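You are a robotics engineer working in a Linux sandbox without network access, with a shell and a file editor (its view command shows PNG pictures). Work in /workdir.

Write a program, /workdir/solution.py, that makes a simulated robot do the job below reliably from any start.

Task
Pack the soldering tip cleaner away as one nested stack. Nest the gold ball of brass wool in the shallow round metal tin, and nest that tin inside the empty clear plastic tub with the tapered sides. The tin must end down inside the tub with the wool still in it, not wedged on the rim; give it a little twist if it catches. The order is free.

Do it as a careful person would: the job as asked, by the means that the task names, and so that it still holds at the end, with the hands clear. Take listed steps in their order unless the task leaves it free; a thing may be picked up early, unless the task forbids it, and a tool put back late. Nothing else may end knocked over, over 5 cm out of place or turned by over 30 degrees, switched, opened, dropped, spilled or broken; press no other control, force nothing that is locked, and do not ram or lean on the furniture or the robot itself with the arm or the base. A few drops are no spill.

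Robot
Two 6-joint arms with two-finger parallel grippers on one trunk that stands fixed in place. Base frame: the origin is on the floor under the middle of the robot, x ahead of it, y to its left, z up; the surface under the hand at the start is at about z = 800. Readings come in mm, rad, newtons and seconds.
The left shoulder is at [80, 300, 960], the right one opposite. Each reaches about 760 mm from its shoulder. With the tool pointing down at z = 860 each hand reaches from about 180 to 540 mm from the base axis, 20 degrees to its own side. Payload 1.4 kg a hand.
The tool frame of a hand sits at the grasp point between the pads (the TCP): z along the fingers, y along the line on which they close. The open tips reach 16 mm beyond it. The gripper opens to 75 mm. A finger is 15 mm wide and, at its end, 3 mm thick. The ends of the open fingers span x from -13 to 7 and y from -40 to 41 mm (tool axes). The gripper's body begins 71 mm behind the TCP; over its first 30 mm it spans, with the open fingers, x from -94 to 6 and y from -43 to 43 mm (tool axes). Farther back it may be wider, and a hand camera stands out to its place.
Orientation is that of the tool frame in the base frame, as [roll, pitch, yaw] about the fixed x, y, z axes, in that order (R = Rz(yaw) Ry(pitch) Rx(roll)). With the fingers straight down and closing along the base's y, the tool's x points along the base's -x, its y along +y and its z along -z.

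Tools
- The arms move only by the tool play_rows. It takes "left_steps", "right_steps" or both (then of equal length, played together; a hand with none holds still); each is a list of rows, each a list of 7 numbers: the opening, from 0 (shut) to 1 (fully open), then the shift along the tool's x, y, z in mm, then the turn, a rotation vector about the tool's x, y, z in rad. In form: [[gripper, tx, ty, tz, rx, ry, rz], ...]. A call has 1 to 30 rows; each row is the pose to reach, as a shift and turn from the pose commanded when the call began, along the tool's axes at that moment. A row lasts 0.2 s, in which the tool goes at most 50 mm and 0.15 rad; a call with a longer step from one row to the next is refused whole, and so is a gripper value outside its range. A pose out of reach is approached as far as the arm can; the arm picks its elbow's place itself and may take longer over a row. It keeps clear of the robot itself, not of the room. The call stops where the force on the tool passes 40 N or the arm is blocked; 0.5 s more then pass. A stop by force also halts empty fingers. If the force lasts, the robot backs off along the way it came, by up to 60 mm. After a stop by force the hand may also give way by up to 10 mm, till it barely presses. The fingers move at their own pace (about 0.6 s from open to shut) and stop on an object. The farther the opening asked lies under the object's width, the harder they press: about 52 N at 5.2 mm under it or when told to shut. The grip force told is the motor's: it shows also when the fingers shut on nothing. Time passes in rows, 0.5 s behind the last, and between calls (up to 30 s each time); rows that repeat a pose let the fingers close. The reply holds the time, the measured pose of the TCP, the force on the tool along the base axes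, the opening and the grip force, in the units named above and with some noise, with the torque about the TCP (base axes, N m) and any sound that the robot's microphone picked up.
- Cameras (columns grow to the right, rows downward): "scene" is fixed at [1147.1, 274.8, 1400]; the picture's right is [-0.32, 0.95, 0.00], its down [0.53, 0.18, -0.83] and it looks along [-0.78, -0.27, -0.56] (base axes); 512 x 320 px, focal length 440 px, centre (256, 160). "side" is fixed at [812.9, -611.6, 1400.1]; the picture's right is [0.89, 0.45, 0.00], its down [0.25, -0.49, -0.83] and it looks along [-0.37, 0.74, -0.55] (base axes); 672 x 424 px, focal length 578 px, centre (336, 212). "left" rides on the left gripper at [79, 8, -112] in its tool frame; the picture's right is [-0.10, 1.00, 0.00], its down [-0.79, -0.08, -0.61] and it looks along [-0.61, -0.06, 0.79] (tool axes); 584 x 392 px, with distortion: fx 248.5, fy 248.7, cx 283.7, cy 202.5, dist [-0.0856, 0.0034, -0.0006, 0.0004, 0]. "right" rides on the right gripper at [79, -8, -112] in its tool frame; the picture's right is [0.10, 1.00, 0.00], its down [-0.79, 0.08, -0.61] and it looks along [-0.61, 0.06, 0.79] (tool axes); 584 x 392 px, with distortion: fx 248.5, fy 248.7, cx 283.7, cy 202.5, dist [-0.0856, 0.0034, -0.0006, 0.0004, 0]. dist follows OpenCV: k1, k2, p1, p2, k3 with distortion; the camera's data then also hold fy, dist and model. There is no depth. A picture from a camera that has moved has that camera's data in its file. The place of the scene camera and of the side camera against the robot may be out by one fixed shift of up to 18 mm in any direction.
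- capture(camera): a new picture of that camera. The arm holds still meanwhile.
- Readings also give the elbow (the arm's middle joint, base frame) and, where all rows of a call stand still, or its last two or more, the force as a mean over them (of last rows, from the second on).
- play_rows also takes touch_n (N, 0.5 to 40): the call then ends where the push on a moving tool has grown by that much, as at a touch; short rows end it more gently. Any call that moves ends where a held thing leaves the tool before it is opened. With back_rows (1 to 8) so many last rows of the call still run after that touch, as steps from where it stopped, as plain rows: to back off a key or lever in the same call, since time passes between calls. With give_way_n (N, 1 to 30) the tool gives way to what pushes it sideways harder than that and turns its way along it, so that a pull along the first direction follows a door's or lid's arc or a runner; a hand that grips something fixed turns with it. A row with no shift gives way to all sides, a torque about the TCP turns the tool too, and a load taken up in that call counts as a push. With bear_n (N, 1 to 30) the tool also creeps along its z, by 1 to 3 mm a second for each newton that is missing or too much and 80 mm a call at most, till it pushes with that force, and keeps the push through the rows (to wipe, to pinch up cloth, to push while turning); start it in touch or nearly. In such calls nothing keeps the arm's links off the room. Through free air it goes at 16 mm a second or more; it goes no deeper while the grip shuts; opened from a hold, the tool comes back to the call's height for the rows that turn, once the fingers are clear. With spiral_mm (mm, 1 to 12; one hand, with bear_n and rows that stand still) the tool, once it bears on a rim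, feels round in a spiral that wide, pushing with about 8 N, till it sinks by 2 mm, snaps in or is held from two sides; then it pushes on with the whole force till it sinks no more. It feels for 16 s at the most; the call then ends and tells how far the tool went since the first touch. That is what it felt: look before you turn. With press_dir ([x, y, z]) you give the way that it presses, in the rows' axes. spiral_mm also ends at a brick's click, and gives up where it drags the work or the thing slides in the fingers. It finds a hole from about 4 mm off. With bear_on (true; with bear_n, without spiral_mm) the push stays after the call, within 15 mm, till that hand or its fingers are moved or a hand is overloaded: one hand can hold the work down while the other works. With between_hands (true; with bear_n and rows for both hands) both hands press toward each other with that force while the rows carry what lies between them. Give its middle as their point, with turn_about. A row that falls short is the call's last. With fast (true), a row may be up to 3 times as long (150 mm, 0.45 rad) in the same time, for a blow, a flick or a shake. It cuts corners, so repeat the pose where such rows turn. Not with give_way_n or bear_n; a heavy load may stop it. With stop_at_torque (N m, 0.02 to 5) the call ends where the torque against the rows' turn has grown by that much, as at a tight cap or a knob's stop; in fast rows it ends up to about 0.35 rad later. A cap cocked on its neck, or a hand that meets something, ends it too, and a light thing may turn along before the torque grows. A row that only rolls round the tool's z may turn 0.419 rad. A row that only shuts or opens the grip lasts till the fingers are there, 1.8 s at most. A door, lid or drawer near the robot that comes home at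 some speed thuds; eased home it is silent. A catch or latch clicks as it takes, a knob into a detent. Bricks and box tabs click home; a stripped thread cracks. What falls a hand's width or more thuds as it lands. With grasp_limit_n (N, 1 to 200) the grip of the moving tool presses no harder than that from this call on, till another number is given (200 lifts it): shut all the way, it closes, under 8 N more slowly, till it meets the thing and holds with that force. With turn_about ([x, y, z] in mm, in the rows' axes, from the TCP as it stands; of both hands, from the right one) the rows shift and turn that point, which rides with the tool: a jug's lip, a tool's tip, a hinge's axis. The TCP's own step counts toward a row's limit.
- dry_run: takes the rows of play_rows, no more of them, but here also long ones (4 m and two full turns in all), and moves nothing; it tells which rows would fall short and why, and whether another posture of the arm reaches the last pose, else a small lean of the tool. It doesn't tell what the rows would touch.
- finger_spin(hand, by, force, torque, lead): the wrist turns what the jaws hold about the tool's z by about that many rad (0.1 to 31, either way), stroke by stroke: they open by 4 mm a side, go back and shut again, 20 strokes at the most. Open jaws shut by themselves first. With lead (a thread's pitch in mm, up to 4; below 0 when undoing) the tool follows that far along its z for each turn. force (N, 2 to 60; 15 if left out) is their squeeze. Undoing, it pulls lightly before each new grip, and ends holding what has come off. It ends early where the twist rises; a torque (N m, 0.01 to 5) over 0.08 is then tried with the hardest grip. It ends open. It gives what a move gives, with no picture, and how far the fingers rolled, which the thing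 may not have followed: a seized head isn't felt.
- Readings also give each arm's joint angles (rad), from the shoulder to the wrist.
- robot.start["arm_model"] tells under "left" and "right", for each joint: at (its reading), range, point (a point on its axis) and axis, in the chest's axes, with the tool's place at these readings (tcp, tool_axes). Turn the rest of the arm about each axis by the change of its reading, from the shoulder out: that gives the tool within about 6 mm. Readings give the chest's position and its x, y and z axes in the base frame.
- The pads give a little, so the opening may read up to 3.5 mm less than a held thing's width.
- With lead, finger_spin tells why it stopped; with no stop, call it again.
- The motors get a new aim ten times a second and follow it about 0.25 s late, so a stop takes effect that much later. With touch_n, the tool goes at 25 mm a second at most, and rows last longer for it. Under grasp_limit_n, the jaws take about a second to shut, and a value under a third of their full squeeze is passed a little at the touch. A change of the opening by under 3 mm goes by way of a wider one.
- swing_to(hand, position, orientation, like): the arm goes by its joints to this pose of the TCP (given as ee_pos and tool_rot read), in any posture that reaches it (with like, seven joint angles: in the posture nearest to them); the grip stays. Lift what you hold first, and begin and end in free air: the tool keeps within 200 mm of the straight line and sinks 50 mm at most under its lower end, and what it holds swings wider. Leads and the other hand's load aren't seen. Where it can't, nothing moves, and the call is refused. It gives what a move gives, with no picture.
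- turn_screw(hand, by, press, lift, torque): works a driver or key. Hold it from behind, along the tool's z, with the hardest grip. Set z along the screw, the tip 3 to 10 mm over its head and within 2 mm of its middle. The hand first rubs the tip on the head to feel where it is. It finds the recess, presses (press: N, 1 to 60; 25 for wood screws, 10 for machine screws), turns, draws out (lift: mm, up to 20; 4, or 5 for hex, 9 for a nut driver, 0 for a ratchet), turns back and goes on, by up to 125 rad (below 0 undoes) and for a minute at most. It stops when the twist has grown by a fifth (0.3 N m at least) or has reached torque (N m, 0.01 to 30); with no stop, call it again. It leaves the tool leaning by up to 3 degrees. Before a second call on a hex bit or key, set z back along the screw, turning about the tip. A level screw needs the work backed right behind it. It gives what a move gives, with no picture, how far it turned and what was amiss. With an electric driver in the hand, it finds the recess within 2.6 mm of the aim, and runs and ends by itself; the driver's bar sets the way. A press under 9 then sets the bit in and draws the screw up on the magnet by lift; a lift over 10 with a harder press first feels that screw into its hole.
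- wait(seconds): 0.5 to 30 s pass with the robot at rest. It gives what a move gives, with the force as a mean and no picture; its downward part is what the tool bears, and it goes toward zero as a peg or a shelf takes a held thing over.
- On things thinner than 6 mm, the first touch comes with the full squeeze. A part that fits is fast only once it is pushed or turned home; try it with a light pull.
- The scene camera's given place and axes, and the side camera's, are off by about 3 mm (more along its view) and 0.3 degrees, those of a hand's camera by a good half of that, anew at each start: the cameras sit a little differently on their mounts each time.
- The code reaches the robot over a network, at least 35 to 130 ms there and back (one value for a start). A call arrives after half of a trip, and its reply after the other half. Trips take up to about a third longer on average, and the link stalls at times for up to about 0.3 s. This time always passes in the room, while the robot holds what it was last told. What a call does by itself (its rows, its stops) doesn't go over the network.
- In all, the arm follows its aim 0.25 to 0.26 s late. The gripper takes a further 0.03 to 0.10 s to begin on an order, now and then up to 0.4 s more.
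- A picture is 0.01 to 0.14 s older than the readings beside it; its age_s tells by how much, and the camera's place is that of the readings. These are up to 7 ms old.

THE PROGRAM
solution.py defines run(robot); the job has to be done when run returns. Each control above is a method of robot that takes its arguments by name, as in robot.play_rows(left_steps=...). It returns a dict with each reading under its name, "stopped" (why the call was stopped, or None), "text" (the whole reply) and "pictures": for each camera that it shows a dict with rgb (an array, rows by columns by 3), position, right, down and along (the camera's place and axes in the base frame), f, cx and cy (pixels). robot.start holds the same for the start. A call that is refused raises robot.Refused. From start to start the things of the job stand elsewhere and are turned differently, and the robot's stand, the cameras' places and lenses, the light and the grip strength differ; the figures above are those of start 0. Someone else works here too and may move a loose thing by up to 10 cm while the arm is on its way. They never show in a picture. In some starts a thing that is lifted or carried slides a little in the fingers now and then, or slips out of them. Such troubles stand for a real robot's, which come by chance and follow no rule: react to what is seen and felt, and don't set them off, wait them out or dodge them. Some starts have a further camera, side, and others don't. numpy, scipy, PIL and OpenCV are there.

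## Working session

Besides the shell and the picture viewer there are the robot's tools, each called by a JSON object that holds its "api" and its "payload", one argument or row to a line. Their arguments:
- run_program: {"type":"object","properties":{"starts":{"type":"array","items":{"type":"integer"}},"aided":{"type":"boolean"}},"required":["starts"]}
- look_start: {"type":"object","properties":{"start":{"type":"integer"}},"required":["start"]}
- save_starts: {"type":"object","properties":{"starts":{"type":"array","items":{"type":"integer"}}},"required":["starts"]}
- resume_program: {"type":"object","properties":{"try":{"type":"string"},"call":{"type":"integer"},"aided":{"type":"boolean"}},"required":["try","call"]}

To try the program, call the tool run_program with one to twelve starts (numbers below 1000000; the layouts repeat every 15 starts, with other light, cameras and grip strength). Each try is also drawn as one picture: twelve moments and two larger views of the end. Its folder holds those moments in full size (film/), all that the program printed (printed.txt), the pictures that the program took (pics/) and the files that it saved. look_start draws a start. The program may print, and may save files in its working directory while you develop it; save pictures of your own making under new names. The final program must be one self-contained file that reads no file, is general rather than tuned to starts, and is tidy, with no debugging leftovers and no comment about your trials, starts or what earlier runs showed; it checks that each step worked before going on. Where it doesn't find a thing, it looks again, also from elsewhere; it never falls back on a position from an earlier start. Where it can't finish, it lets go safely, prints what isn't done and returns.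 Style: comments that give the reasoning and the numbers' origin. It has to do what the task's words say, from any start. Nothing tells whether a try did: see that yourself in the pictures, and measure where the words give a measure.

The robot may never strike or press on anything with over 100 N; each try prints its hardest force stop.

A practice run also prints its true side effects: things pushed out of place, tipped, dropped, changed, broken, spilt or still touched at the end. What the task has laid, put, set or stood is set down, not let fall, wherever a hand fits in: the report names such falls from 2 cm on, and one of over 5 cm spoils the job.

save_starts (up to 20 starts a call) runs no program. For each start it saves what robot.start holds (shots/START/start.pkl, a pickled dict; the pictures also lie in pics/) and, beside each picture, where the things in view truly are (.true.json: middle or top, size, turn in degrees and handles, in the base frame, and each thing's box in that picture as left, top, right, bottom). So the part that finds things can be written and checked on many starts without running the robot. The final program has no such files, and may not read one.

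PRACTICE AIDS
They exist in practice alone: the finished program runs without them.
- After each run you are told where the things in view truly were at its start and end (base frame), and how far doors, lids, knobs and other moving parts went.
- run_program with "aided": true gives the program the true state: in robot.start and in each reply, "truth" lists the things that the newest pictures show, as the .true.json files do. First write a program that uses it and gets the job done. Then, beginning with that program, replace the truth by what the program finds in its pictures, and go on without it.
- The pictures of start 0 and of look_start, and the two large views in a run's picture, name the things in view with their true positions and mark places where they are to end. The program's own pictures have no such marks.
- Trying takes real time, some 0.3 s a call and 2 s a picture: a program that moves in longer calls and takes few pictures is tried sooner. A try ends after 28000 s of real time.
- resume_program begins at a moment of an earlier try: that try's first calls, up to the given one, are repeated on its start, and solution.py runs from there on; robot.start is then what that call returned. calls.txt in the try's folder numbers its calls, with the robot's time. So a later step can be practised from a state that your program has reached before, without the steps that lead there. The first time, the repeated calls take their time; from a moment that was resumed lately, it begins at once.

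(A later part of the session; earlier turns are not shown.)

```bash
cd /workdir && cat src/10_view.py src/20_track.py src/30_fit.py
```

```text
# ----------------------------------------------------------------------------------------- cameras

class View:
    """A picture with its camera's lens and pose. `free` is 0 where the hand or its load hides the scene."""

    # A finger from its end backward, as (z, least x, thickness) in tool axes; its back is at x = 7.
    FINGER = [(16, -4, 3), (0, -20, 5.5), (-12, -32, 7.5), (-25, -45, 12.5), (-50, -70, 24)]

    def __init__(self, picture, tcp=np.zeros(3), tool=np.eye(3)):
        """For a hand's camera, `tcp` and `tool` are the read pose by which the picture's own was reckoned."""
        self.rgb = np.ascontiguousarray(picture["rgb"], np.uint8)
        self.focal = np.array([picture["f"], picture.get("fy") or picture["f"]], float)
        self.centre = np.array([picture["cx"], picture["cy"]], float)
        dist = picture.get("dist")
        self.dist = np.zeros(5) if dist is None else np.array(dist, float)
        self.place = np.array(picture["position"], float)
        axes = np.array([picture["right"], picture["down"], picture["along"]], float).T
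        self.axes = Rotation.from_matrix(axes).as_matrix()
        self.read = tcp, tool
        self.seat = tool.T @ (self.place - tcp), tool.T @ self.axes
        self.free = np.ones(self.rgb.shape[:2], np.float32)
        self.cache = {}

    def carry(self, tcp, tool):
        """Puts the camera where it is with the hand at this pose."""
        self.place, self.axes = tcp + tool @ self.seat[0], tool @ self.seat[1]

    def project(self, points):
        """Pixels of base-frame points."""
        return self.pixels(np.float32(points - self.place) @ np.float32(self.axes))

    def pixels(self, points):
        """Pixels of points in the camera's axes."""
        depth = np.maximum(points[..., 2], 1e-6)
        # Clipped just outside the picture: farther out the lens polynomial would fold back into it.
        x, y = np.clip(points[..., 0] / depth, -1.6, 1.6), np.clip(points[..., 1] / depth, -1.2, 1.2)
        k1, k2, p1, p2, k3, fx, fy, cx, cy = np.float32([*self.dist, *self.focal, *self.centre])
        r2 = x * x + y * y
        gain = 1 + r2 * (k1 + r2 * (k2 + r2 * k3)) + 2 * (p1 * y + p2 * x)
        return np.stack([(x * gain + p2 * r2) * fx + cx, (y * gain + p1 * r2) * fy + cy], -1)

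    def rays(self, pixels):
        """Unit rays, in the camera's axes, through these pixels."""
        lens = np.array([[self.focal[0], 0, self.centre[0]], [0, self.focal[1], self.centre[1]], [0, 0, 1]])
        flat = cv2.undistortPointsIter(np.asarray(pixels, float).reshape(-1, 1, 2), lens, self.dist,
                                       None, None, (cv2.TERM_CRITERIA_COUNT, 20, 0)).reshape(-1, 2)
        return unit(np.c_[flat, np.ones(len(flat))])

    def logarithm(self, blur):
        """The colours' logarithms, in which a difference does not depend on the light."""
        if ("log", blur) not in self.cache:
            self.cache["log", blur] = cv2.GaussianBlur(np.log(self.rgb.astype(np.float32) + 10), (0, 0), blur)
        return self.cache["log", blur]

    def patch(self, pixel, wide, high):
        """The picture's log brightness within so many columns and rows of a pixel."""
        return cv2.getRectSubPix(self.logarithm(0.7).mean(2), (2 * wide + 1, 2 * high + 1), pixel.tolist())

    def hide(self, corners):
        """Marks what lies behind a convex body, with 2 pixels to spare."""
        hull = cv2.convexHull(np.round(self.project(corners)).astype(np.int32))
        cv2.fillConvexPoly(self.free, hull, 0)
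        cv2.polylines(self.free, [hull], True, 0, 4)

    def hide_hand(self, tcp, tool, width):
        """Hides both fingers, piece by piece, and the gripper's body, which begins 71 mm behind the TCP."""
        for sign in (-1, 1):
            for ends in zip(self.FINGER, self.FINGER[1:]):
                self.hide([tcp + tool @ [x, sign * (width / 2 + out), z]
                           for z, front, thick in ends for x in (7, front) for out in (0, thick)])
        self.hide(tcp + grid([7, -90], [-70, 70], [-68, -80]) @ tool.T)

    def hide_thing(self, shape, foot, axis):
        side = unit(np.cross(axis, [1.0, 0.0, 0.0]))
        angle = np.linspace(0, 2 * np.pi, 32)[:, None]
        ring = foot + (shape.radius + 1) * (np.cos(angle) * side + np.sin(angle) * np.cross(axis, side))
        self.hide(np.r_[ring, ring + axis * shape.height])


class Mount:
    """How a hand truly sits against its readings, found from its camera's pictures.

    The read axes are out by up to 6 degrees, nearly the same turn in the tool's frame in every
    posture. That turn acts about the wrist, and the read place is right in the starting pose.
    """

    WRIST = np.array([-43.0, 0.0, -200.0])  # In tool axes, midway between the wrist's two bending joints.

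    def __init__(self, first_axes):
        self.first_axes = first_axes
        self.error = np.zeros(3)
        self.known = False

    def offset(self, read_axes, error):
        """True TCP less read TCP."""
        return (read_axes - self.first_axes) @ (self.WRIST - turn(error) @ self.WRIST)

    def true_pose(self, tcp, axes, error=None):
        error = self.error if error is None else error
        return tcp + self.offset(axes, error), axes @ turn(error)

    def read_pose(self, tcp, axes):
        read_axes = axes @ turn(self.error).T
        return tcp - self.offset(read_axes, self.error), read_axes

    @staticmethod
    def features(view):
        """Rays and descriptors of the scene's corners. The gamma brings out the dark table's grain."""
        grey = cv2.cvtColor(view.rgb, cv2.COLOR_RGB2GRAY)
        grey = (255 * (grey / 255.0) ** 0.7).astype(np.uint8)
        mask = cv2.erode(view.free.astype(np.uint8), np.ones((15, 15)))
        points, words = cv2.SIFT_create(nfeatures=1500, contrastThreshold=0.01).detectAndCompute(grey, mask)
        if len(points) < 10:
            return np.zeros((0, 3)), None
        return view.rays([p.pt for p in points]), words

    @staticmethod
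    def match(a, b):
        """Pairs of rays that pass Lowe's ratio test and fit one motion within a pixel (0.004 rad), or None."""
        (rays_a, words_a), (rays_b, words_b) = a, b
        if words_a is None or words_b is None:
            return None
        found = cv2.BFMatcher().knnMatch(words_a, words_b, k=2)
        good = [m for m, n in found if m.distance < 0.75 * n.distance]
        if len(good) < 15:
            return None
        ra, rb = rays_a[[m.queryIdx for m in good]], rays_b[[m.trainIdx for m in good]]
        _, fits = cv2.findEssentialMat(ra[:, :2] / ra[:, 2:], rb[:, :2] / rb[:, 2:], np.eye(3),
                                       cv2.RANSAC, 0.999, 0.004)
        if fits is None or np.count_nonzero(fits) < 12:
            return None
        return ra[fits.ravel() > 0], rb[fits.ravel() > 0]

    def calibrate(self, views, slack=0.1):
        """Fits the error so that the rays to shared features meet, and poses the views by it.

        The error may change by about `slack`. Each view keeps a small one of its own (1 mm, half a
        degree) for the joints' play.
        """
        frames = [self.features(view) for view in views]
        pairs = [(i, j, self.match(frames[i], frames[j])) for j in range(len(views)) for i in range(j)]
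        pairs = [(i, j, *rays) for i, j, rays in pairs if rays]
        if sum(len(pair[2]) for pair in pairs) < 80:  # Three matches for each of the 27 unknowns.
            if self.known:
                return
            raise Trouble("the hand's pictures share too little to calibrate it")

        def residuals(x, soft):
            owns = x[3:].reshape(-1, 6)
            for view, own in zip(views, owns):
                tcp, axes = self.true_pose(*view.read, x[:3])
                view.carry(tcp + own[:3], turn(own[3:]) @ axes)
            out = []
            for i, j, rays_a, rays_b in pairs:
                base = unit(views[j].place - views[i].place)
                a, b = rays_a @ views[i].axes.T, rays_b @ views[j].axes.T
                na, nb = np.cross(base, a), np.cross(base, b)
                out.append(np.sum(na * b, 1) / np.sqrt(np.sum(na * na + nb * nb, 1) + 1e-9))
            # A true match misses by a third of a pixel (0.0012 rad); the logarithm mutes false ones.
            r = np.concatenate(out) / (0.0012 * soft)
            r = np.sign(r) * np.sqrt(2 * np.log1p(r * r / 2))
            return np.r_[r, (owns / [1.0, 1.0, 1.0, 0.008, 0.008, 0.008]).ravel(), (x[:3] - self.error) / slack]

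        x = np.r_[self.error, np.zeros(6 * len(views))]
        scale = np.r_[[0.01] * 3, [1.0, 1.0, 1.0, 0.01, 0.01, 0.01] * len(views)]
        for soft in (20.0, 6.0, 2.0, 1.0):  # Lenient at first, while true matches still miss widely.
            x = least_squares(residuals, x, args=(soft,), x_scale=scale, max_nfev=12).x
        residuals(x, 1.0)
        self.error, self.known = x[:3], True


# ---------------------------------------------------------------------------------------- the things

class Shape:
    """A round thing as the colour and the edges that it shows.

    It shows `tint` on a level disc of (radius, height) `patch`. `enough` is the score from which a
    match is believed: about two thirds of what the thing scores in plain sight.

    An edge is (part, radius, height, bulge, contrast). `part` is the "rim", its "front" two thirds,
    the "base" or the two side "walls" (radius and height then run from foot to top).
    The outline of a rounded edge lies `bulge` outside its middle line from wherever it is seen.
    `contrast` is the change of (brightness, warmth) on going outward, or None where the
    background decides it.
    """

    def __init__(self, name, radius, height, tint, patch, enough, edges):
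        self.name, self.radius, self.height = name, radius, height
        self.tint, self.patch, self.enough, self.edges = tint, patch, enough, edges
        self.axis = UP
        self.widths = 2 * radius - 4, 2 * radius + 2  # As the fingers read it; the pads give by a millimetre.

    def span(self, line):
        """Its extent along a direction."""
        return 2 * half_span(self, self.axis @ line)

    def spot(self, view, guess, reach):
        """Its foot within `reach` of the guess, or else within the 100 mm that it may have been moved."""
        for wide in (False, True):
            start = search([view], self, guess, (120, 120))[1] if wide else guess
            foot, _, worth = fit(view, self, start, reach=reach)
            if worth * likeness(view, self, foot[None], 1.0)[0] > self.enough and abs(foot[2] - guess[2]) < reach:
                return foot
        return None


BRASS, GOLD, GREY = range(3)
LIGHTER, BLUER, WARMER = np.array([1.0, 0.0]), np.array([0.85, -0.55]), np.array([-0.25, 1.0])

# The measures are the things' own: wool 50 x 26, tin 60 x 25 with a rolled rim, tub 70 to 86 x 47.
# Bare metal and clear plastic are both paler and bluer at their rims than the wooden table.
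TIN = Shape("tin", 30.0, 25.0, GREY, (22, 26), 0.22, [
    ("rim", 30.3, 25.1, 0.7, WARMER), ("rim", 29.8, 25.0, -1.3, LIGHTER),
    ("base", 28.3, 0.3, 0.7, None), ("walls", (29.2, 29.9), (3.7, 22.0), 0.0, None)])
TUB = Shape("tub", 43.0, 47.0, GREY, (32, 26), 0.17, [
    ("rim", 43.8, 44.2, 1.4, -BLUER), ("rim", 43.8, 44.2, -1.4, BLUER),
    ("base", 34.8, 0.0, 1.0, -BLUER), ("walls", (35.5, 41.1), (1.5, 35.0), 0.0, -BLUER)])
WOOL = Shape("wool", 25.0, 26.0, BRASS, (19, 26), 0.19, [
    ("base", 22.0, 1.4, 1.4, BLUER), ("walls", (23.6, 24.85), (2.5, 14.5), 0.0, BLUER)])
# In the tin the wool hides the far rim; in the tub only its curls show plainly.
FULL = Shape("tin with the wool", 30.0, 30.0, BRASS, (22, 26), 0.16,
             [("front", *edge[1:]) for edge in TIN.edges[:2]] + TIN.edges[2:])
STACK = Shape("packed tub", 43.0, 47.0, BRASS, (15, 33), 0.15, TUB.edges)


def half_span(shape, cosine):
    """Half a thing's extent along a line that makes this cosine with its axis."""
    return shape.radius * np.sqrt(np.maximum(0, 1 - cosine ** 2)) + shape.height / 2 * np.abs(cosine)


def outline(view, shape, feet, axes, dense):
    """The edges in the picture, cut into pieces of about 10 mm with `dense` points each.

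    Gives pixels and outward normals (poses, pieces, dense, 2), each piece's share of the whole
    length (poses, pieces), and the edge to which each piece belongs.
    """
    axes, to_camera = np.broadcast_to(axes, feet.shape), view.place - feet
    rise = np.sum(to_camera * axes, 1, keepdims=True)
    near = unit(to_camera - axes * rise)
    gap = np.sum(to_camera * near, 1, keepdims=True)
    basis = np.float32(np.stack([near, np.cross(axes, near), axes, -to_camera], 1) @ view.axes)
    curves, lengths, index = [], [], []
    for number, (part, radius, height, bulge, _) in enumerate(shape.edges):
        if part == "walls":  # The two lines at which the sight grazes a cone, one run up and one down.
            slope = (radius[1] - radius[0]) / (height[1] - height[0])
            limb = np.arccos(np.clip((radius[0] + slope * (rise - height[0])) / gap, -0.99, 0.99))
            pieces = 2 * round((height[1] - height[0]) / 7)
            share = np.arange(pieces)[:, None] * dense + np.arange(dense + 1)
            share = 1 - np.abs(share / (pieces * dense / 2) - 1)
            angle = limb[..., None] * np.repeat([1, -1], pieces // 2)[:, None]
            radius, height = np.interp(share, (0, 1), radius), np.interp(share, (0, 1), height)
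            length = np.ones_like(gap)
        else:  # Of an end that faces away only the near arc shows, and nothing of its inside.
            whole, pieces = {"rim": (np.pi, 16), "front": (2.0, 12), "base": (np.pi, 8)}[part]
            facing = (height - rise if part == "base" else rise - height) > 0.15 * gap
            span = np.where(facing, whole, np.arccos(np.minimum(0.9, radius / gap)) - 0.1)
            share = (np.arange(pieces)[:, None] + np.linspace(0, 1, dense + 1)) * 2 / pieces - 1
            angle = (span * np.sign(rise - height))[..., None] * share
            length = span / pieces * 5.5 * (facing | (bulge > 0))
        curve = np.ones((len(feet), pieces, dense + 1, 4), np.float32)
        angle = np.float32(angle)
        curve[..., 0], curve[..., 1], curve[..., 2] = radius * np.cos(angle), radius * np.sin(angle), height
        curves.append(curve.reshape(len(feet), -1, 4))
        lengths.append(np.repeat(length, pieces, 1))
        index += [number] * pieces
    points = (np.concatenate(curves, 1) @ basis).reshape(len(feet), -1, dense + 1, 3)
    posts = view.pixels(points)
    way = np.diff(posts, axis=2)
    normals = way[..., ::-1] * np.float32([-1, 1]) / (np.hypot(way[..., :1], way[..., 1:]) + 1e-9)
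    bulges = np.float32([edge[3] * view.focal[0] for edge in shape.edges])[index, None, None]
    bulges = bulges / np.maximum(points[:, :, 1:, 2:], 1)
    lengths = np.concatenate(lengths, 1)
    return posts[:, :, 1:] - way / 2 + normals * bulges, normals, lengths / lengths.sum(1)[:, None], np.array(index)


def sample(image, pixels):
    """The image's channels at these pixels; 0 outside it."""
    flat = pixels.astype(np.float32).reshape(pixels.shape[0], -1, 2)
    return cv2.remap(image, flat, None, cv2.INTER_LINEAR).reshape(pixels.shape[:-1] + (-1,))


def in_lots(function, *arrays):
    """A function of many poses, worked out 3000 at a time to keep the arrays small."""
    return np.concatenate([function(*(array[first:first + 3000] for array in arrays))
                           for first in range(0, len(arrays[0]), 3000)] or [[]])


def slopes(view, blur):
    """The picture's gradients in (brightness, warmth, greenness), relative to the local light."""
    if blur not in view.cache:
        mix = np.array([[1 / 3, 1 / 3, 1 / 3], [0.8, 0.0, -0.8], [-0.6, 1.2, -0.6]], np.float32)
        image = cv2.GaussianBlur(view.rgb.astype(np.float32) @ mix.T, (0, 0), blur)
        light = cv2.GaussianBlur(image[..., 0], (0, 0), 12)[..., None] + 10
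        view.cache[blur] = [cv2.Sobel(image, -1, *d, ksize=1) * (0.5 + blur / 2) / light for d in ((1, 0), (0, 1))]
    return view.cache[blur]


def evidence(view, shape, feet, axes, blur, dense):
    """For each pose and piece of outline: how well it is borne out, its share, whether in sight, its normal.

    A change across a piece counts for it; a change along it, as in curls or clutter, counts against.
    The root lets many faint pieces, as of the clear tub, outweigh one glint.
    """
    pixels, normals, shares, index = outline(view, shape, feet, axes, dense)
    by_x, by_y = (sample(image, pixels) for image in slopes(view, blur))
    step = np.mean(by_x * normals[..., :1] + by_y * normals[..., 1:], 2)
    size = np.linalg.norm(step, axis=-1)
    for number, edge in enumerate(shape.edges):
        if edge[4] is not None:
            size[:, index == number] = np.maximum(0, step[:, index == number, :2] @ edge[4])
    speckle = np.mean(np.abs(by_x[..., 0] * normals[..., 1] - by_y[..., 0] * normals[..., 0]), 2)
    worth = np.sqrt(size / (1 + (speckle / 0.08) ** 2) + 0.01) - 0.1
    return worth, shares, sample(view.free, pixels)[..., 0].min(2) > 0.9, normals[:, :, dense // 2]


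def fit(view, shape, foot, axis=UP, reach=12.0, depth=None):
    """Best pose within `reach` of a guess (`depth` along the sight): foot, axis and mean evidence.

    The five unknowns, three shifts and two leans, are scaled so that one step of each moves the
    outline by a pixel. The known size of the thing gives its distance.
    """
    sight = unit(foot + axis * shape.height / 2 - view.place)
    side = unit(np.cross(sight, axis))
    ahead = np.cross(axis, side)
    pixel = np.linalg.norm(foot - view.place) / view.focal[0]
    deep = pixel * np.linalg.norm(foot - view.place) / shape.radius
    shifts = np.array([side * pixel, np.cross(side, sight) * pixel, sight * deep])
    depth = depth or reach
    slack = np.array([pixel / reach, pixel / reach, deep / depth])
    leans = np.array([side, ahead]) * pixel / shape.radius

    def poses(x):
        axes = unit(axis + x[:, 3:] @ leans)
        return foot + x[:, :3] @ shifts + (axis - axes) * shape.height / 2, axes

    def best(x, blur, dense, wide=False):
        worth, shares, seen, _ = evidence(view, shape, *poses(x), blur, dense)
        if wide:  # A hidden piece counts as a middling one, so that hiding is neither sought nor shunned.
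            worth = np.sum(np.where(seen, worth, 0.15) * shares, 1)
        else:
            shares = (shares * seen)[len(x) // 2]
            worth = worth @ shares / max(shares.sum(), 1 / 3)
        # A light pull toward the guess settles near ties; a calibrated hand leaves 0.03 rad of lean.
        cost = np.sum((x[:, 3:] @ leans / 0.03) ** 2, 1) + np.sum((x[:, :3] * slack) ** 2, 1) / 2
        k = np.argmax(worth - 0.004 * cost)
        return x[k], worth[k]

    def steps(limit, step):
        return np.arange(-np.ceil(limit / step), np.ceil(limit / step) + 0.5) * step

    across = steps(reach / pixel, 1.5)
    x, _ = best(grid(across, across, steps(depth / deep, 1.2), [0], [0]), 1.2, 3, True)
    x, worth = best(x + grid(*[steps(1.5, 0.5)] * 3, [0], [0]), 0.7, 5)
    for step in (0.8, 0.5, 0.3, 0.3, 0.15, 0.08, 0.04):
        x, worth = best(x + grid(*[[-step, 0, step]] * 5), 0.7, 6)
    feet, axes = poses(x[None])
    return feet[0], axes[0], worth
```

```bash
cd /workdir && cat src/35_find.py src/37_stray.py src/45_load.py src/dev.py mk.sh mkres.py nt.sh steps.py odd.txt
```

```text
def ramp(value, zero, one):
    return np.clip((value - zero) / (one - zero), 0, 1)


def tints(view):
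    """Three maps from 0 to 1: BRASS (curls), GOLD (the wool's smooth side) and GREY.

    Brass has a hue of 0.6 on a scale from red (0) to yellow (1), the table's wood under 0.4. Only
    curls change in brightness every way, by 0.1 to 0.3 of it a pixel; smooth things by 0.02.
    """
    if "tints" not in view.cache:
        by_x, by_y = (image[..., 0] for image in slopes(view, 0.7))
        xx, yy, xy = (cv2.GaussianBlur(image, (0, 0), 2.0) for image in (by_x * by_x, by_y * by_y, by_x * by_y))
        speckle = np.sqrt(np.maximum(0, (xx + yy) / 2 - np.sqrt((xx - yy) ** 2 / 4 + xy * xy)))
        red, green, blue = np.moveaxis(cv2.GaussianBlur(view.rgb.astype(np.float32), (0, 0), 1.5), 2, 0)
        colour = (red - blue) / (red + 2)
        hue = (green - blue) / np.maximum(red - blue, 1)
        brass = ramp(speckle, 0.05, 0.12) * ramp(colour, 0.2, 0.35) * ramp(hue, 0.35, 0.5) * ramp(hue, 0.95, 0.8)
        gold = ramp(speckle, 0.16, 0.08) * ramp(colour, 0.4, 0.5) * ramp(hue, 0.45, 0.53) * ramp(hue, 0.8, 0.72)
        view.cache["tints"] = np.dstack([brass, gold, ramp(np.abs(colour), 0.42, 0.25)]).astype(np.float32)
    return view.cache["tints"]


def tint_share(view, points, tint, unseen=0.0):
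    """Mean tint of each set of points (sets, n, 3); what is short of a third in sight counts as `unseen`."""
    pixels = view.project(points)
    seen = sample(view.free, pixels)[..., 0]
    short = np.maximum(0, seen.shape[1] / 3 - seen.sum(1))
    return (np.sum(sample(tints(view), pixels)[..., tint] * seen, 1) + unseen * short) / (seen.sum(1) + short)


def disc(radius, across=7):
    spots = grid(np.linspace(-1, 1, across), np.linspace(-1, 1, across), [0])
    return spots[np.sum(spots * spots, 1) <= 1] * radius


def likeness(view, shape, feet, unseen=0.0):
    """From 0.3 to 1: how well the colour inside the outline suits the thing."""
    radius, height = shape.patch
    return 0.3 + 0.7 * tint_share(view, feet[:, None] + disc(radius) + UP * height, shape.tint, unseen)


def outline_score(view, shape, feet, axes, blur, dense):
    """Mean evidence of the outline, and how much of that is for edges of one direction only.

    With under 60% of the outline in sight, both fall off.
    """
    worth, shares, seen, normals = evidence(view, shape, feet, axes, blur, dense)
    worth *= shares * seen / np.maximum(np.sum(shares * seen, 1, keepdims=True), 0.6)
    return worth.sum(1), np.abs(np.sum(worth * (normals[..., 0] + 1j * normals[..., 1]) ** 2, 1))


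def search(views, shape, middle, span):
    """The likeliest place of a thing on the table within `span` of `middle`: score and foot.

    The grid's 2.5 mm are two pixels from 300 mm off; the views may disagree by one step of it.
    Edges are weighed only where over a third of the colour is right, to save time.
    """
    xs, ys = (np.arange(m - s, m + s, 2.5) for m, s in zip(middle, span))
    feet = grid(xs, ys, middle[2:])
    like = np.mean([in_lots(lambda lot: likeness(view, shape, lot), feet) for view in views], 0)
    likely = np.flatnonzero(like > 0.55)
    edges = np.zeros((len(views), len(xs), len(ys)), np.float32)
    for view, chart in zip(views, edges):
        chart.flat[likely] = in_lots(lambda lot: outline_score(view, shape, lot, UP, 1.2, 3)[0], feet[likely])
    score = np.mean([cv2.dilate(chart, np.ones((3, 3))) for chart in edges], 0).ravel() * like
    return score.max(), feet[score.argmax()]


def wool_seated(view, shape, foot):
    """Whether the wool lies level in the tin; stuck aslant it stands 15 mm higher or more.

    Then the sight lines that pass 11 mm over the far half of a seated wool end in wool too.
    """
    away = np.arctan2(*(foot - view.place)[1::-1])
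    sectors = np.array([[heading(away + angle) for angle in np.linspace(a, a + 1.0, 9)] for a in (-1.5, -0.5, 0.5)])
    above = tint_share(view, foot + 20 * sectors + UP * (shape.patch[1] + 11), shape.tint).max()
    return above < 0.65 and likeness(view, shape, foot[None])[0] > 0.6


def bareness(views, feet):
    """How plain the table is within an open hand's 55 mm of each foot: the colour's largest departure, negated."""
    odd = []
    for view in views:
        pixels = view.project(feet[:, None] + disc(55, across=28))
        colours = sample(view.logarithm(0.3), pixels)
        departure = np.linalg.norm(colours - np.median(colours, 1, keepdims=True), axis=2)
        seen = sample(view.free, pixels)[..., 0] > 0.9
        odd.append(np.where(seen.mean(1) > 0.8, np.percentile(departure * seen, 98, axis=1), np.inf))
    return -np.min(odd, 0)


# ----------------------------------------------------------------------------------- fallen things

class Fallen(Shape):
    """The wool or the tin after a fall: any way up, and so against any background.

    Its foot is the point under its middle that is level with its lowest one.
    """

    # Bands of the surface as (radii, heights, facing, look), facing being 1 on top, 0 on the wall and
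    # -1 below. The look weighs brass, gold, an even sheen and anything at all, as in an empty tin.
    SKINS = {TIN: [((2, 22), (25, 25), 1, (0.7, 0, 0, 0.7)), ((29.5, 29.5), (6, 19), 0, (0, 0, 1, 0)),
                   ((2, 23), (0, 0), -1, (0, 0, 1, 0))],
             WOOL: [((2, 19), (26, 26), 1, (1, 0, 0, 0)), ((25, 22), (19, 24), 0, (1, 0, 0, 0)),
                    ((23.8, 24.8), (3, 14), 0, (0, 1, 0, 0)), ((2, 19), (0, 0), -1, (0, 1, 0, 0))]}
    # Axes about 25 degrees apart, and 15 for a thing on its side.
    WAYS = np.array([heading(2 * np.pi * k / count) * np.sin(tilt) + UP * np.cos(tilt)
                     for tilt, count in zip(np.radians([0, 22, 45, 90, 135, 158, 180]), (1, 7, 13, 24, 13, 7, 1))
                     for k in range(count)])

    def __init__(self, shape):
        edges = [(*edge[:4], edge[4] if edge[3] < 0 else None) for edge in shape.edges]
        super().__init__("fallen " + shape.name, shape.radius, shape.height, None, None, 0.16, edges)
        self.skin = self.SKINS[shape]
        self.widths = shape.height - 6, np.hypot(2 * shape.radius, shape.height) + 2

    def likeness(self, view, feet, axes):
        """From 0.3 to about 1: how well the side that faces the camera looks as it should.

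        Bare metal mirrors any colour, but evenly along a straight line: there the logarithm
        bends by under 0.1, on clutter by over 0.3.
        """
        to_camera = unit(view.place - feet)
        rise = np.sum(to_camera * axes, 1)
        near = unit(to_camera - axes * rise[:, None])
        basis = np.stack([near, np.cross(axes, near), axes], 1)
        total = weight = 0.0
        for radii, heights, facing, look in self.skin:
            lines = [heading(angle) * radius + UP * height for angle in np.linspace(-1, 1, 5) * (2.5 if facing else 0.9)
                     for radius, height in np.linspace(*zip(radii, heights), 4)]
            pixels = view.project(feet[:, None] + np.array(lines) @ basis).reshape(-1, 5, 4, 2)
            bend = np.abs(np.diff(sample(view.logarithm(0.8), pixels), 2, axis=2)).max(3).sum(2)
            suits = sample(tints(view), pixels)[..., :2].mean(2) @ look[:2] + ramp(bend, 0.33, 0.08) * look[2] + look[3]
            seen = sample(view.free, pixels)[..., 0].min(2)
            area = np.maximum(0, rise * facing) if facing else np.sqrt(np.maximum(0, 1 - rise * rise))
            total, weight = total + area * np.sum(suits * seen, 1), weight + area * np.maximum(seen.sum(1), 2)
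        return 0.3 + 0.7 * total / weight

    def score(self, views, middles, axes, blur, dense):
        """Like that of a standing thing, but straight clutter, with edges of one direction, gets little.

        Lying aslant or off the table is rarer, and must show a little more plainly.
        """
        feet = middles - axes * self.height / 2
        total, one_way = np.swapaxes([outline_score(view, self, feet, axes, blur, dense) for view in views], 0, 1)
        gap = np.abs(middles[:, 2] - GROUND - half_span(self, axes[:, 2]))
        aslant = np.minimum(np.abs(axes[:, 2]), apart(axes, 0))
        return (np.mean(np.sqrt(np.maximum(0, total ** 2 - one_way ** 2)), 0)
                * np.mean([self.likeness(view, feet, axes) for view in views], 0)
                * (1 - 0.15 * ramp(gap, 3, 9)) * (1 - 0.15 * ramp(aslant, 0.03, 0.25)))

    def find(self, views, spots):
        """Score, middle and axis of the best pose, sought from these spots in ever finer random steps."""
        def score(middles, axes, blur, dense):
            return in_lots(lambda *lot: self.score(views, *lot, blur, dense), middles, axes)

        spot, way = np.nonzero(spots[:, None, 2] - half_span(self, self.WAYS[:, 2]) > GROUND - 6)
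        if not len(spot):
            return 0.0, None, None
        best = np.argsort(-score(spots[spot], self.WAYS[way], 2.2, 1))[:300]
        middles, axes, random = spots[spot[best]], self.WAYS[way[best]], np.random.default_rng(0)
        for spread, blur in ((3.0, 1.7), (2.0, 1.7), (1.5, 1.2), (1.0, 1.2), (0.7, 1.2), (0.5, 1.2)):
            steps = random.normal(size=(len(axes), 40, 6)) * spread * (np.arange(40) > 0)[:, None]
            middles, axes = middles[:, None] + steps[..., :3], unit(axes[:, None] + steps[..., 3:] / self.radius)
            scores = score(middles.reshape(-1, 3), axes.reshape(-1, 3), blur, 3).reshape(len(axes), -1)
            best = np.argsort(-scores.max(1))[:len(axes) // 2 + 2]
            middles, axes = middles[best, scores.argmax(1)[best]], axes[best, scores.argmax(1)[best]]
        return scores.max(), middles[0], axes[0]

    def spot(self, view, guess, reach):
        """Its foot near the guess, lying as before; so much being known, a lower score will do.

        Without the signs of its edges one view tells its distance poorly, so that is held near the guess.
        """
        half = UP * self.span(UP) / 2
        end, axis, _ = fit(view, self, guess + half - self.axis * self.height / 2, self.axis, reach, depth=2.5)
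        middle = end + axis * self.height / 2
        return middle - half if self.score([view], middle[None], axis[None], 1.2, 3)[0] > 0.6 * self.enough else None


def changed_spots(before, after):
    """Points over the table at which the fixed camera sees a change, give or take the 25 mm that it may be out.

    Grain and soft shadows change a colour's logarithm by under 0.2, a thing that comes or goes by far more.
    Thin seams are left out: they come from an arm that is not quite back where it was.
    """
    same = np.abs(after.logarithm(1.5) - before.logarithm(1.5)).max(2) < 0.2
    same = cv2.morphologyEx(same.astype(np.uint8), cv2.MORPH_CLOSE, np.ones((5, 5)))
    to_change = cv2.distanceTransform(same, cv2.DIST_L2, 3)
    spots = grid(np.arange(280, 800, 5.0), np.arange(-380, 380, 5.0), GROUND + np.arange(13, 70, 8))
    pixels = in_lots(lambda lot: sample(to_change, after.project(lot)[:, None]).ravel(), spots)
    return spots[pixels * np.linalg.norm(spots - after.place, axis=1) / after.focal[0] < 25]


class Load:
    """A thing in the fingers, and where it sits in them."""

    SLIDE = 25  # How far a slide is sought, in pixels: the whole length of the grip.

    def __init__(self, arm, shape, foot, origin):
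        self.arm, self.shape, self.origin = arm, shape, origin
        self.tool, self.width = arm.axes, arm.width
        self.yaw = np.arctan2(-self.tool[0, 1], self.tool[1, 1])
        self.offset, self.axis = self.tool.T @ (foot - arm.tcp), self.tool.T @ UP
        self.pixel = self.patch = None

    @property
    def foot(self):
        return self.arm.tcp + self.arm.axes @ self.offset

    def held(self):
        """The fingers are still told to shut, so they close in as soon as the thing has gone."""
        return abs(self.arm.width - self.width) < 3

    def face(self, view):
        """The wool's upper front edge in the picture: its pixel, and the pixels to a millimetre downward."""
        point = self.foot + UP * (self.shape.height - 5) + unit((view.place - self.foot) * FLAT) * 22
        pixel = view.project(point)
        return np.round(pixel).astype(int), view.project(point - UP) - pixel

    def measure(self, view, foot, reach, depth):
        """Fits the seat to the outline, and keeps the face's look to tell later slides by."""
        arm = self.arm
        foot, axis, _ = fit(view, self.shape, foot, arm.axes @ self.axis, reach=reach, depth=depth)
        self.offset, self.axis = arm.axes.T @ (foot - arm.tcp), arm.axes.T @ axis
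        self.pixel = self.face(view)[0]
        self.patch = view.patch(self.pixel, 30, 11)

    def look(self):
        """Gives a view with the load masked out, and measures the seat again if the load has slid.

        The outline is not fitted anew each time: over a vessel, that one's rim would draw it astray.
        """
        arm = self.arm
        view = arm.look()
        if not self.held():
            raise Trouble(f"the {self.shape.name} has slipped out of the fingers")
        if self.patch is not None:
            around = view.patch(self.pixel, 30 + self.SLIDE, 11 + self.SLIDE)
            _, worth, _, corner = cv2.minMaxLoc(cv2.matchTemplate(around, self.patch, cv2.TM_CCOEFF_NORMED))
            down = self.face(view)[1]
            slide = (np.array(corner) - self.SLIDE) @ down / (down @ down)
            if worth < 0.45:  # Changing glints alone leave a correlation of two thirds.
                self.measure(view, self.foot, 10.0, 0.5)
            elif abs(slide) > 1:
                self.measure(view, self.foot - UP * slide, 2.0, 0.5)
        view.hide_thing(self.shape, self.foot, arm.axes @ self.axis)
        return view

    def sink(self, foot, within):
        return self.arm.sink(foot - self.arm.axes @ self.offset, within)

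    def pitch(self, angle):
        """Turns a fallen thing about its middle, its top going outward; it gets a new foot by that."""
        arm, thing = self.arm, self.shape
        middle = self.offset + self.tool.T @ UP * thing.span(UP) / 2
        axes = arm.axes @ turn([0.0, angle, 0.0])
        arm.move(arm.tcp + (arm.axes - axes) @ middle, axes)
        thing.axis, self.tool = arm.axes @ self.tool.T @ thing.axis, arm.axes
        self.offset = middle - self.tool.T @ UP * thing.span(UP) / 2

    def twist(self, angle):
        """Turns the load about its own upright axis."""
        axes = turn(UP * angle) @ self.arm.axes
        self.arm.move(self.foot - axes @ self.offset, axes)

import pickle, sys as _sys
class Rec:
    """dev only: records calls, readings and truth"""
    def __init__(s, robot):
        s.r=robot; s.start=robot.start; s.Refused=robot.Refused; s.log=[]; s.th={}; s.lines=[]; s.note('start',{},robot.start)
    def note(s,name,kw,r):
        t=r.get('truth') or []
        if isinstance(t,dict): t=t['things']
        for x in t: s.th[x['name']]=x
        if name=='start': r={k:v for k,v in r.items() if k!='pictures'}
        s.log.append(dict(name=name,kw=kw,tag=_where(),reply={k:v for k,v in r.items() if k!='truth'},truth={k:dict(v) for k,v in s.th.items() if k in _N}))
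    def __getattr__(s,name):
        def f(**kw):
            r=getattr(s.r,name)(**kw); s.note(name,kw,r); return r
        return f
    def T(s,n): return np.array(s.th[_N['wtu'.index(n)]]['centre'],float)
    def ts(s): return ' '.join(f"{n[-3:]}{'%d,%d,%d'%tuple(s.th[n]['centre'])}/{s.th[n]['tilt']}" for n in _N if n in s.th)
    def say(s,*a): s.lines.append(' '.join(str(x) for x in (len(s.log)-1,*a)))
    def save(s):
        pickle.dump(s.log,open('log.pkl','wb')); open('notes.txt','w').write('\n'.join(s.lines)+'\n')
_N=('brass wool','tip cleaner tin','plastic tub')
def _where():
    f=_sys._getframe(1)
    while f:
        if f.f_code.co_name in('survey','examine','seek','turn_over','locate','pick','aim','lower_into','release','set_down','recover','park','work','unwedge','let_go'): return f.f_code.co_name
        f=f.f_back
    return ''
class _D(dict):
    def __missing__(s,k): return s[TIN if k.radius==30 else WOOL]+('' if s is KEY else '*')
KEY=_D(zip((TIN,TUB,WOOL,FULL,STACK),'tuwtu')); NM=_D(zip(KEY,'tin tub wool full stack'.split()))
def _err(sh,f):
    k=KEY[sh]
    return (f-R.T(k)-{'w':-13,'t':-12.4,'u':-23.6}[k]*UP).round(1) if _N['wtu'.index(k)] in R.th else f.round()
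def _wrap(o,name,after):
    g=o[name] if isinstance(o,dict) else getattr(o,name)
    def f(*a,**k):
        r=g(*a,**k); after(r,*a,**k); return r
    o.__setitem__(name,f) if isinstance(o,dict) else setattr(o,name,f)
def _looked(v,s):
    v.entry=R.log[-1]; v.entry.update(view=dict(place=v.place.copy(),axes=v.axes.copy()),tcp=s.tcp,tool=s.axes,width=s.width,error=s.mount.error)
def _cal(r,m,views,**k):
    R.say('mount',np.degrees(m.error).round(1))
    for v in views:
        tool=v.axes@v.seat[1].T; v.entry.update(view=dict(place=v.place.copy(),axes=v.axes.copy()),tool=tool,tcp=v.place-tool@v.seat[0])
def _seat(s):
    d=s.arm.tcp+s.arm.axes@TIP-s.foot; return 'tips up %.1f fwd %.1f lat %.1f w %.1f'%(d[2],d@unit(s.arm.axes[:,2]*FLAT),d@s.arm.axes[:,1],s.arm.width)
_wrap(Arm,'look',_looked); _wrap(Mount,'calibrate',_cal)
_wrap(globals(),'fit',lambda r,v,sh,*a,**k:R.say('   fit',_where(),NM[sh],*((_err(sh,r[0]),np.degrees(r[1][:2]).round(1),round(r[2],2),round(float(likeness(v,sh,r[0][None],1.0)[0]),2)) if sh.patch else (_pose(sh,r[0]+r[1]*sh.height/2,r[1]),'%.2f'%sh.score([v],(r[0]+r[1]*sh.height/2)[None],r[1][None],1.2,3)[0]))))
def _pose(sh,m,a): return '%s tilt %.0f az %.0f'%((m-R.T(KEY[sh])).round() if _N['wtu'.index(KEY[sh])] in R.th else m.round(),np.degrees(np.arccos(a[2])),np.degrees(np.arctan2(a[1],a[0])))
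_wrap(Fallen,'find',lambda r,s,v,sp:R.say('FIND',_where(),NM[s],len(sp),'%.2f'%r[0],r[1] is not None and _pose(s,*r[1:])))
_wrap(Load,'pitch',lambda r,s,a:R.say('PITCH %.0f'%np.degrees(a),_pose(s.shape,s.foot+UP*s.shape.span(UP)/2,s.shape.axis),R.ts()))
_wrap(globals(),'search',lambda r,vs,sh,*a:R.say('  search',len(vs),NM[sh],round(r[0],2),_err(sh,r[1])))
_wrap(globals(),'wool_seated',lambda r,*a:R.say('seated',r,R.ts()))
_wrap(Job,'pick',lambda r,s,sh,yaw,tilt:R.say('PICKED',NM[sh],s.arm.side,'tilt',round(np.degrees(tilt)),'skew %.1f'%(yaw-s.arm.azimuth(s.arm.tcp)),_seat(s.load),R.ts()))
_wrap(Job,'aim',lambda r,s,*a:R.say('aimed',_seat(s.load),R.ts()))
_wrap(Load,'sink',lambda r,s,foot,within:R.say('sunk',r,(s.foot-foot).round(1),R.ts()))
_wrap(Job,'release',lambda r,s,*a:R.say('RELEASED',R.ts()))
_wrap(Job,'take_stock',lambda r,s:R.say('STOCK',[NM[k] for k in s.places]))
_wrap(Job,'set_down',lambda r,s,*a:R.say('SET DOWN',R.ts()))
_mt=cv2.matchTemplate
def _match(*a):
    m=_mt(*a); _,w,_,c=cv2.minMaxLoc(m); R.say('   match %.2f'%w,np.array(c)-25); return m
cv2.matchTemplate=_match
def _trouble(s,*a): Exception.__init__(s,*a); R.say('TROUBLE',_where(),a[0][:90],R.ts()); print('T:',a[0][:70])
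Trouble.__init__=_trouble
ATTEMPTS=5
_run=run
def run(robot):
    global R
    R=Rec(robot)
    try: _run(R)
    finally: R.say('END',R.ts()); R.save()
#!/bin/bash
cd /workdir; cat src/[0-9]*.py > solution.py; for a in "$@"; do cat src/$a.py >> solution.py; done; python3 -c "import ast;ast.parse(open('solution.py').read())"
# mkres.py RUN:CALL ... -- extra dev files : dev build that can be resumed from those moments
import pickle,sys,base64,cv2,json,os,numpy as np
a=sys.argv[1:]; k=a.index('--') if '--' in a else len(a); out=[]
for rc in a[:k]:
    run,call=rc.split(':'); L=pickle.load(open(f'runs/{run}/log.pkl','rb'))
    s={k:v for k,v in L[0]['reply'].items() if k not in('text',)}
    r=[e['reply'] for e in L[:int(call)+1] if 'left_ee_pos' in e['reply'] and 'right_ee_pos' in e['reply']][-1]; cam=json.load(open(f'runs/{run}/pics/000_scene.json'))
    out.append((r['left_ee_pos']+r['right_ee_pos'],s,cam,base64.b64encode(open(f'runs/{run}/pics/000_scene.png','rb').read()).decode()))
open('src/dev_resume.py','w').write('''
import base64
STARTS0=%r
_init=Job.__init__
def _resumed(s,robot):
    r=robot.wait(seconds=0.5); p=np.r_[r['left_ee_pos'],r['right_ee_pos']]
    _,st,cam,png=min(STARTS0,key=lambda e:np.linalg.norm(p-e[0]))
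    robot.log[0]['reply']=dict(st); cam=dict(cam); cam['rgb']=cv2.imdecode(np.frombuffer(base64.b64decode(png),np.uint8),1)[...,::-1]
    robot.start=dict(st,pictures=dict(scene=cam)); _init(s,robot)
    for a in s.arms:
        a.reply=r; a.aim=a.joints(); a.opening=a.width/75
        if apart(a.tcp,a.rest)>60 and abs(apart(a.tcp,a.rest+UP*60))>25: s.arm=a
Job.__init__=_resumed
_work=Job.work
def _w(s):
    if s.setbacks==0: raise Trouble('resumed')
    _work(s)
Job.work=_w
'''%out)
os.system('./mk.sh dev dev_resume '+' '.join(a[k+1:]))
#!/bin/bash
grep -v "fit \|match\|search\|aimed\|mount" /workdir/runs/$1*/notes.txt | cut -c1-${2:-150}
import pickle,sys,numpy as np
from scipy.spatial.transform import Rotation
np.set_printoptions(linewidth=200,suppress=True,precision=1,floatmode='fixed')
L=pickle.load(open('runs/'+sys.argv[1]+'/log.pkl','rb')); lo,hi=int(sys.argv[2]),int(sys.argv[3]); prev=L[0]['reply']
for i,e in enumerate(L):
    if e['name']!='play_rows': continue
    r=e['reply']; s='left' if 'left_steps' in e['kw'] else 'right'; rows=e['kw'][s+'_steps']
    if lo<=i<=hi:
        p0,p1=np.array(prev[s+'_ee_pos']),np.array(r[s+'_ee_pos']); A=Rotation.from_euler('xyz',prev[s+'_tool_rot']).as_matrix()
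        h=(p0-[80,300 if s=='left' else -300,0])*[1,1,0]; h/=np.linalg.norm(h); B=np.array([h,np.cross([0,0,1],h),[0,0,1]])
        T=e['truth']
        print(i,e['tag'][:12],len(rows),'cmd',B@A@rows[-1][1:4],'got',B@(p1-p0),'z %.1f'%p1[2],'F',B@r[s+'_force'],'w',r[s+'_gripper_width'],*([np.array(T[n]['centre'],int)%100 for n in ('brass wool','tip cleaner tin','plastic tub')] if len(sys.argv)>4 else []))
    prev=r
028_start15:147 028_start16:108 028_start19:124 028_start21:106 028_start23:106 028_start24:106 028_start25:157 028_start29:111 027_start47:34 027_start52:95
```

```bash
cd /workdir && ls runs | tail -8; grep -v "match\|search\|aimed\|mount" runs/036_start47/notes.txt | cut -c1-170; python3 steps.py 036_start47 85 100
```

```text
029_start15
030_start19
031_start21
032_start25
033_start16
034_start47
035_start47
036_start47
1 TROUBLE  resumed ool614,-143,813/180 tin630,-50,812/0 tub642,73,824/0
25 STOCK ['wool', 'tin', 'tub']
29 FIND seek wool* 8122 0.18 [ 3. -1.  4.] tilt 177 az -67
38 FIND examine wool* 5748 0.21 [ 9. -0. -4.] tilt 178 az -24
42    fit locate wool* [11. -3. -4.] tilt 178 az -23 0.27
45    fit pick wool* [ 9. -2. -4.] tilt 178 az -25 0.29
47    fit pick wool* [ 7. -0. -2.] tilt 178 az -16 0.26
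53    fit pick wool* [ 8.  1. -2.] tilt 177 az -48 0.25
59    fit pick wool* [ 6.  1. -0.] tilt 177 az -59 0.23
65    fit pick wool* [ 7.  1. -1.] tilt 178 az -32 0.21
66 PICKED wool* right tilt 34 skew -0.0 tips up 11.4 fwd -1.0 lat 0.6 w 49.3 ool614,-143,813/180 tin630,-50,812/0 tub642,73,824/0
71 PITCH 52 [ 2.  1. -3.] tilt 130 az -151 ool349,-154,870/129 tin630,-50,812/0 tub642,73,824/0
80 sunk True [-0.7 -0.   1. ] ool349,-154,832/129 tin630,-50,812/0 tub642,73,824/0
82 SET DOWN ool320,-165,813/180 tin630,-50,812/0 tub642,73,824/0
90 FIND examine wool* 4923 0.19 [ 8.  5. -4.] tilt 177 az -5
92    fit locate wool* [ 7.  4. -4.] tilt 179 az -22 0.21
95    fit pick wool* [ 2.  6. -7.] tilt 179 az -3 0.14
97    fit pick wool* [-1.  6. -5.] tilt 179 az 23 0.14
97 TROUBLE pick the hand met something on its way down to the fallen wool ool320,-165,813/180 tin630,-50,812/0 tub642,73,824/0
120 STOCK ['wool', 'tin', 'tub']
124 FIND seek wool* 8901 0.15 [422. -11.  20.] tilt 87 az 102
133 FIND examine wool* 2946 0.07 [421.   5.  14.] tilt 88 az -79
141 FIND examine wool* 3405 0.21 [ 7.  5. -2.] tilt 178 az -6
145    fit locate wool* [ 8.  4. -1.] tilt 178 az -28 0.25
148    fit pick wool* [ 8.  5. -1.] tilt 178 az 14 0.25
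150    fit pick wool* [12. 18.  8.] tilt 178 az 25 0.04
152    fit locate wool* [ 7.  7. -7.] tilt 178 az -70 0.20
152 TROUBLE pick the fallen wool has been moved ool320,-165,813/180 tin630,-50,812/0 tub642,73,824/0
174 STOCK ['wool', 'tin', 'tub']
178 FIND seek wool* 8981 0.15 [410.  17.  20.] tilt 63 az 134
187 FIND examine wool* 3153 0.07 [401.  56.  17.] tilt 93 az -44
195 FIND examine wool* 3449 0.20 [ 7.  6. -6.] tilt 177 az -20
203    fit locate wool* [ 4. -7.  4.] tilt 177 az -14 0.27
206    fit pick wool* [-1. -2.  3.] tilt 178 az -6 0.23
208    fit pick wool* [-0. -1.  5.] tilt 179 az 7 0.27
215    fit pick wool* [-1. -2.  6.] tilt 179 az -77 0.23
221    fit pick wool* [-1. -2.  6.] tilt 180 az -81 0.21
222 PICKED wool* left tilt 30 skew 0.7 tips up 12.0 fwd 1.7 lat 0.5 w 49.0 ool320,-165,813/180 tin630,-50,812/0 tub642,73,824/0
226 PITCH 48 [ 0. -2.  3.] tilt 135 az 151 ool343,142,863/131 tin630,-50,812/0 tub642,73,824/0
236 sunk True [-1.2  0.7  0.5] ool342,142,825/131 tin630,-50,812/0 tub642,73,824/0
238 SET DOWN ool321,154,813/180 tin630,-50,812/0 tub642,73,824/0
246 FIND examine wool* 4923 0.29 [-0. -2.  0.] tilt 178 az -32
248    fit locate wool* [ 2. -4.  0.] tilt 178 az -52 0.27
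251    fit pick wool* [ 1. -4. -0.] tilt 179 az 14 0.31
253    fit pick wool* [ 0. -4.  0.] tilt 179 az -30 0.26
259    fit pick wool* [-1. -3.  2.] tilt 176 az -22 0.26
265    fit pick wool* [-0. -2.  1.] tilt 179 az -15 0.28
266 PICKED wool* left tilt 58 skew 0.0 tips up 14.4 fwd -0.8 lat -1.3 w 47.5 ool321,152,813/180 tin630,-50,812/0 tub642,73,824/0
270 PITCH 76 [-2.  0.  2.] tilt 108 az 150 ool348,139,866/106 tin630,-50,812/0 tub642,73,824/0
280 sunk True [-0.7  0.   1. ] ool348,139,826/105 tin630,-50,812/0 tub642,73,824/0
282 SET DOWN ool360,141,825/85 tin630,-50,812/0 tub642,73,824/0
290 FIND examine wool* 4923 0.22 [-8.  3.  3.] tilt 87 az 161
292    fit locate wool* [-10.   5.   4.] tilt 87 az 160 0.22
295    fit pick wool* [-10.   4.   1.] tilt 89 az 161 0.20
297    fit pick wool* [-12.  12.  -2.] tilt 88 az 160 0.21
303    fit pick wool* [ -6.  20. -12.] tilt 87 az 161 0.07
306    fit locate wool* [-13.   8.   6.] tilt 88 az 162 0.23
306 TROUBLE pick the fallen wool has been moved ool360,141,825/85 tin630,-50,812/0 tub642,73,824/0
328 STOCK ['wool', 'tin', 'tub']
332 FIND seek wool* 6367 0.10 [106. 233.  -0.] tilt 88 az -107
341 FIND examine wool* 1067 0.07 [ 86. 229.  39.] tilt 85 az 172
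349 FIND examine wool* 883 0.07 [ 38. 112.  46.] tilt 85 az -165
349 FIND seek wool* 5911 0.07 [ 358. -264.    2.] tilt 92 az -37
361 FIND examine wool* 3067 0.06 [ 349. -261.    1.] tilt 92 az -39
361 FIND seek tin* 6367 0.16 [ 92. -69.  18.] tilt 88 az -38
369 FIND examine tin* 3067 0.11 [ 77. -70.  20.] tilt 88 az -170
381 FIND examine tin* 883 0.11 [-242.  263.   20.] tilt 93 az 93
381 FIND seek tin* 4364 0.13 [-266.  431.   20.] tilt 91 az 2
389 FIND examine tin* 2390 0.12 [-164.  424.   24.] tilt 89 az -168
395    fit locate tin [ 3.4 -2.1  5.2] [-0.9  0.7] 0.41 1.0
397    fit locate wool [ 373.5 -239.6  -29.1] [0.5 0.1] 0.11 0.3
397    fit locate wool [ 240. -381.   -9.] [0. 0.] 0.0 0.62
399    fit locate wool [ 370.6 -246.4  -19. ] [-0.1  0.6] 0.11 0.3
399    fit locate wool [ 240. -381.   -9.] [0. 0.] 0.0 1.0
401    fit locate wool [ 384.1 -248.5  -40.1] [0.  0.1] 0.15 0.3
401    fit locate wool [ 222.7 -389.1  -22.6] [-0.  -0.2] 0.03 0.32
401 TROUBLE locate the wool is out of sight ool360,141,825/85 tin630,-50,812/0 tub642,73,824/0
408 END ool360,141,825/85 tin630,-50,812/0 tub642,73,824/0
85 examine 13 cmd [ 24.0 -38.8 -67.9] got [ 24.9 -38.9 -66.6] z 940.0 F [0.0 0.7 1.2] w 74.9
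87 examine 13 cmd [-19.4  34.8 -30.8] got [-19.1  33.3 -29.9] z 910.1 F [ 2.3 -1.5  1.7] w 74.9
89 examine 13 cmd [22.6 37.4 33.0] got [21.8 37.1 29.6] z 939.7 F [-2.9 -3.0 -2.9] w 74.9
91 locate 13 cmd [-34.0 -27.6   4.0] got [-24.5 -22.0   8.1] z 947.8 F [1.0 1.0 1.8] w 74.9
93 pick 3 cmd [0.0 0.0 0.0] got [-0.1 -0.1 -0.1] z 947.7 F [2.2 1.1 1.0] w 74.9
94 pick 14 cmd [ 61.2   0.6 -52.2] got [ 57.8  -0.7 -56.8] z 890.9 F [-4.4 -4.6 -0.9] w 74.9
96 pick 5 cmd [ -1.8  -6.7 -34.5] got [ 3.4 -0.2 -2.5] z 888.4 F [0.7 2.8 2.8] w 74.9
98 let_go 3 cmd [0.0 0.0 0.0] got [-0.1  0.1 -0.1] z 888.3 F [0.3 1.9 1.2] w 74.9
99 let_go 3 cmd [24.1  8.5 64.2] got [22.5  7.1 59.5] z 947.8 F [-0.2 -1.6 -2.0] w 74.9
100 let_go 3 cmd [0.0 0.0 0.0] got [-0.0 -0.2  0.1] z 947.9 F [ 1.4 -0.6 -1.9] w 74.9
```

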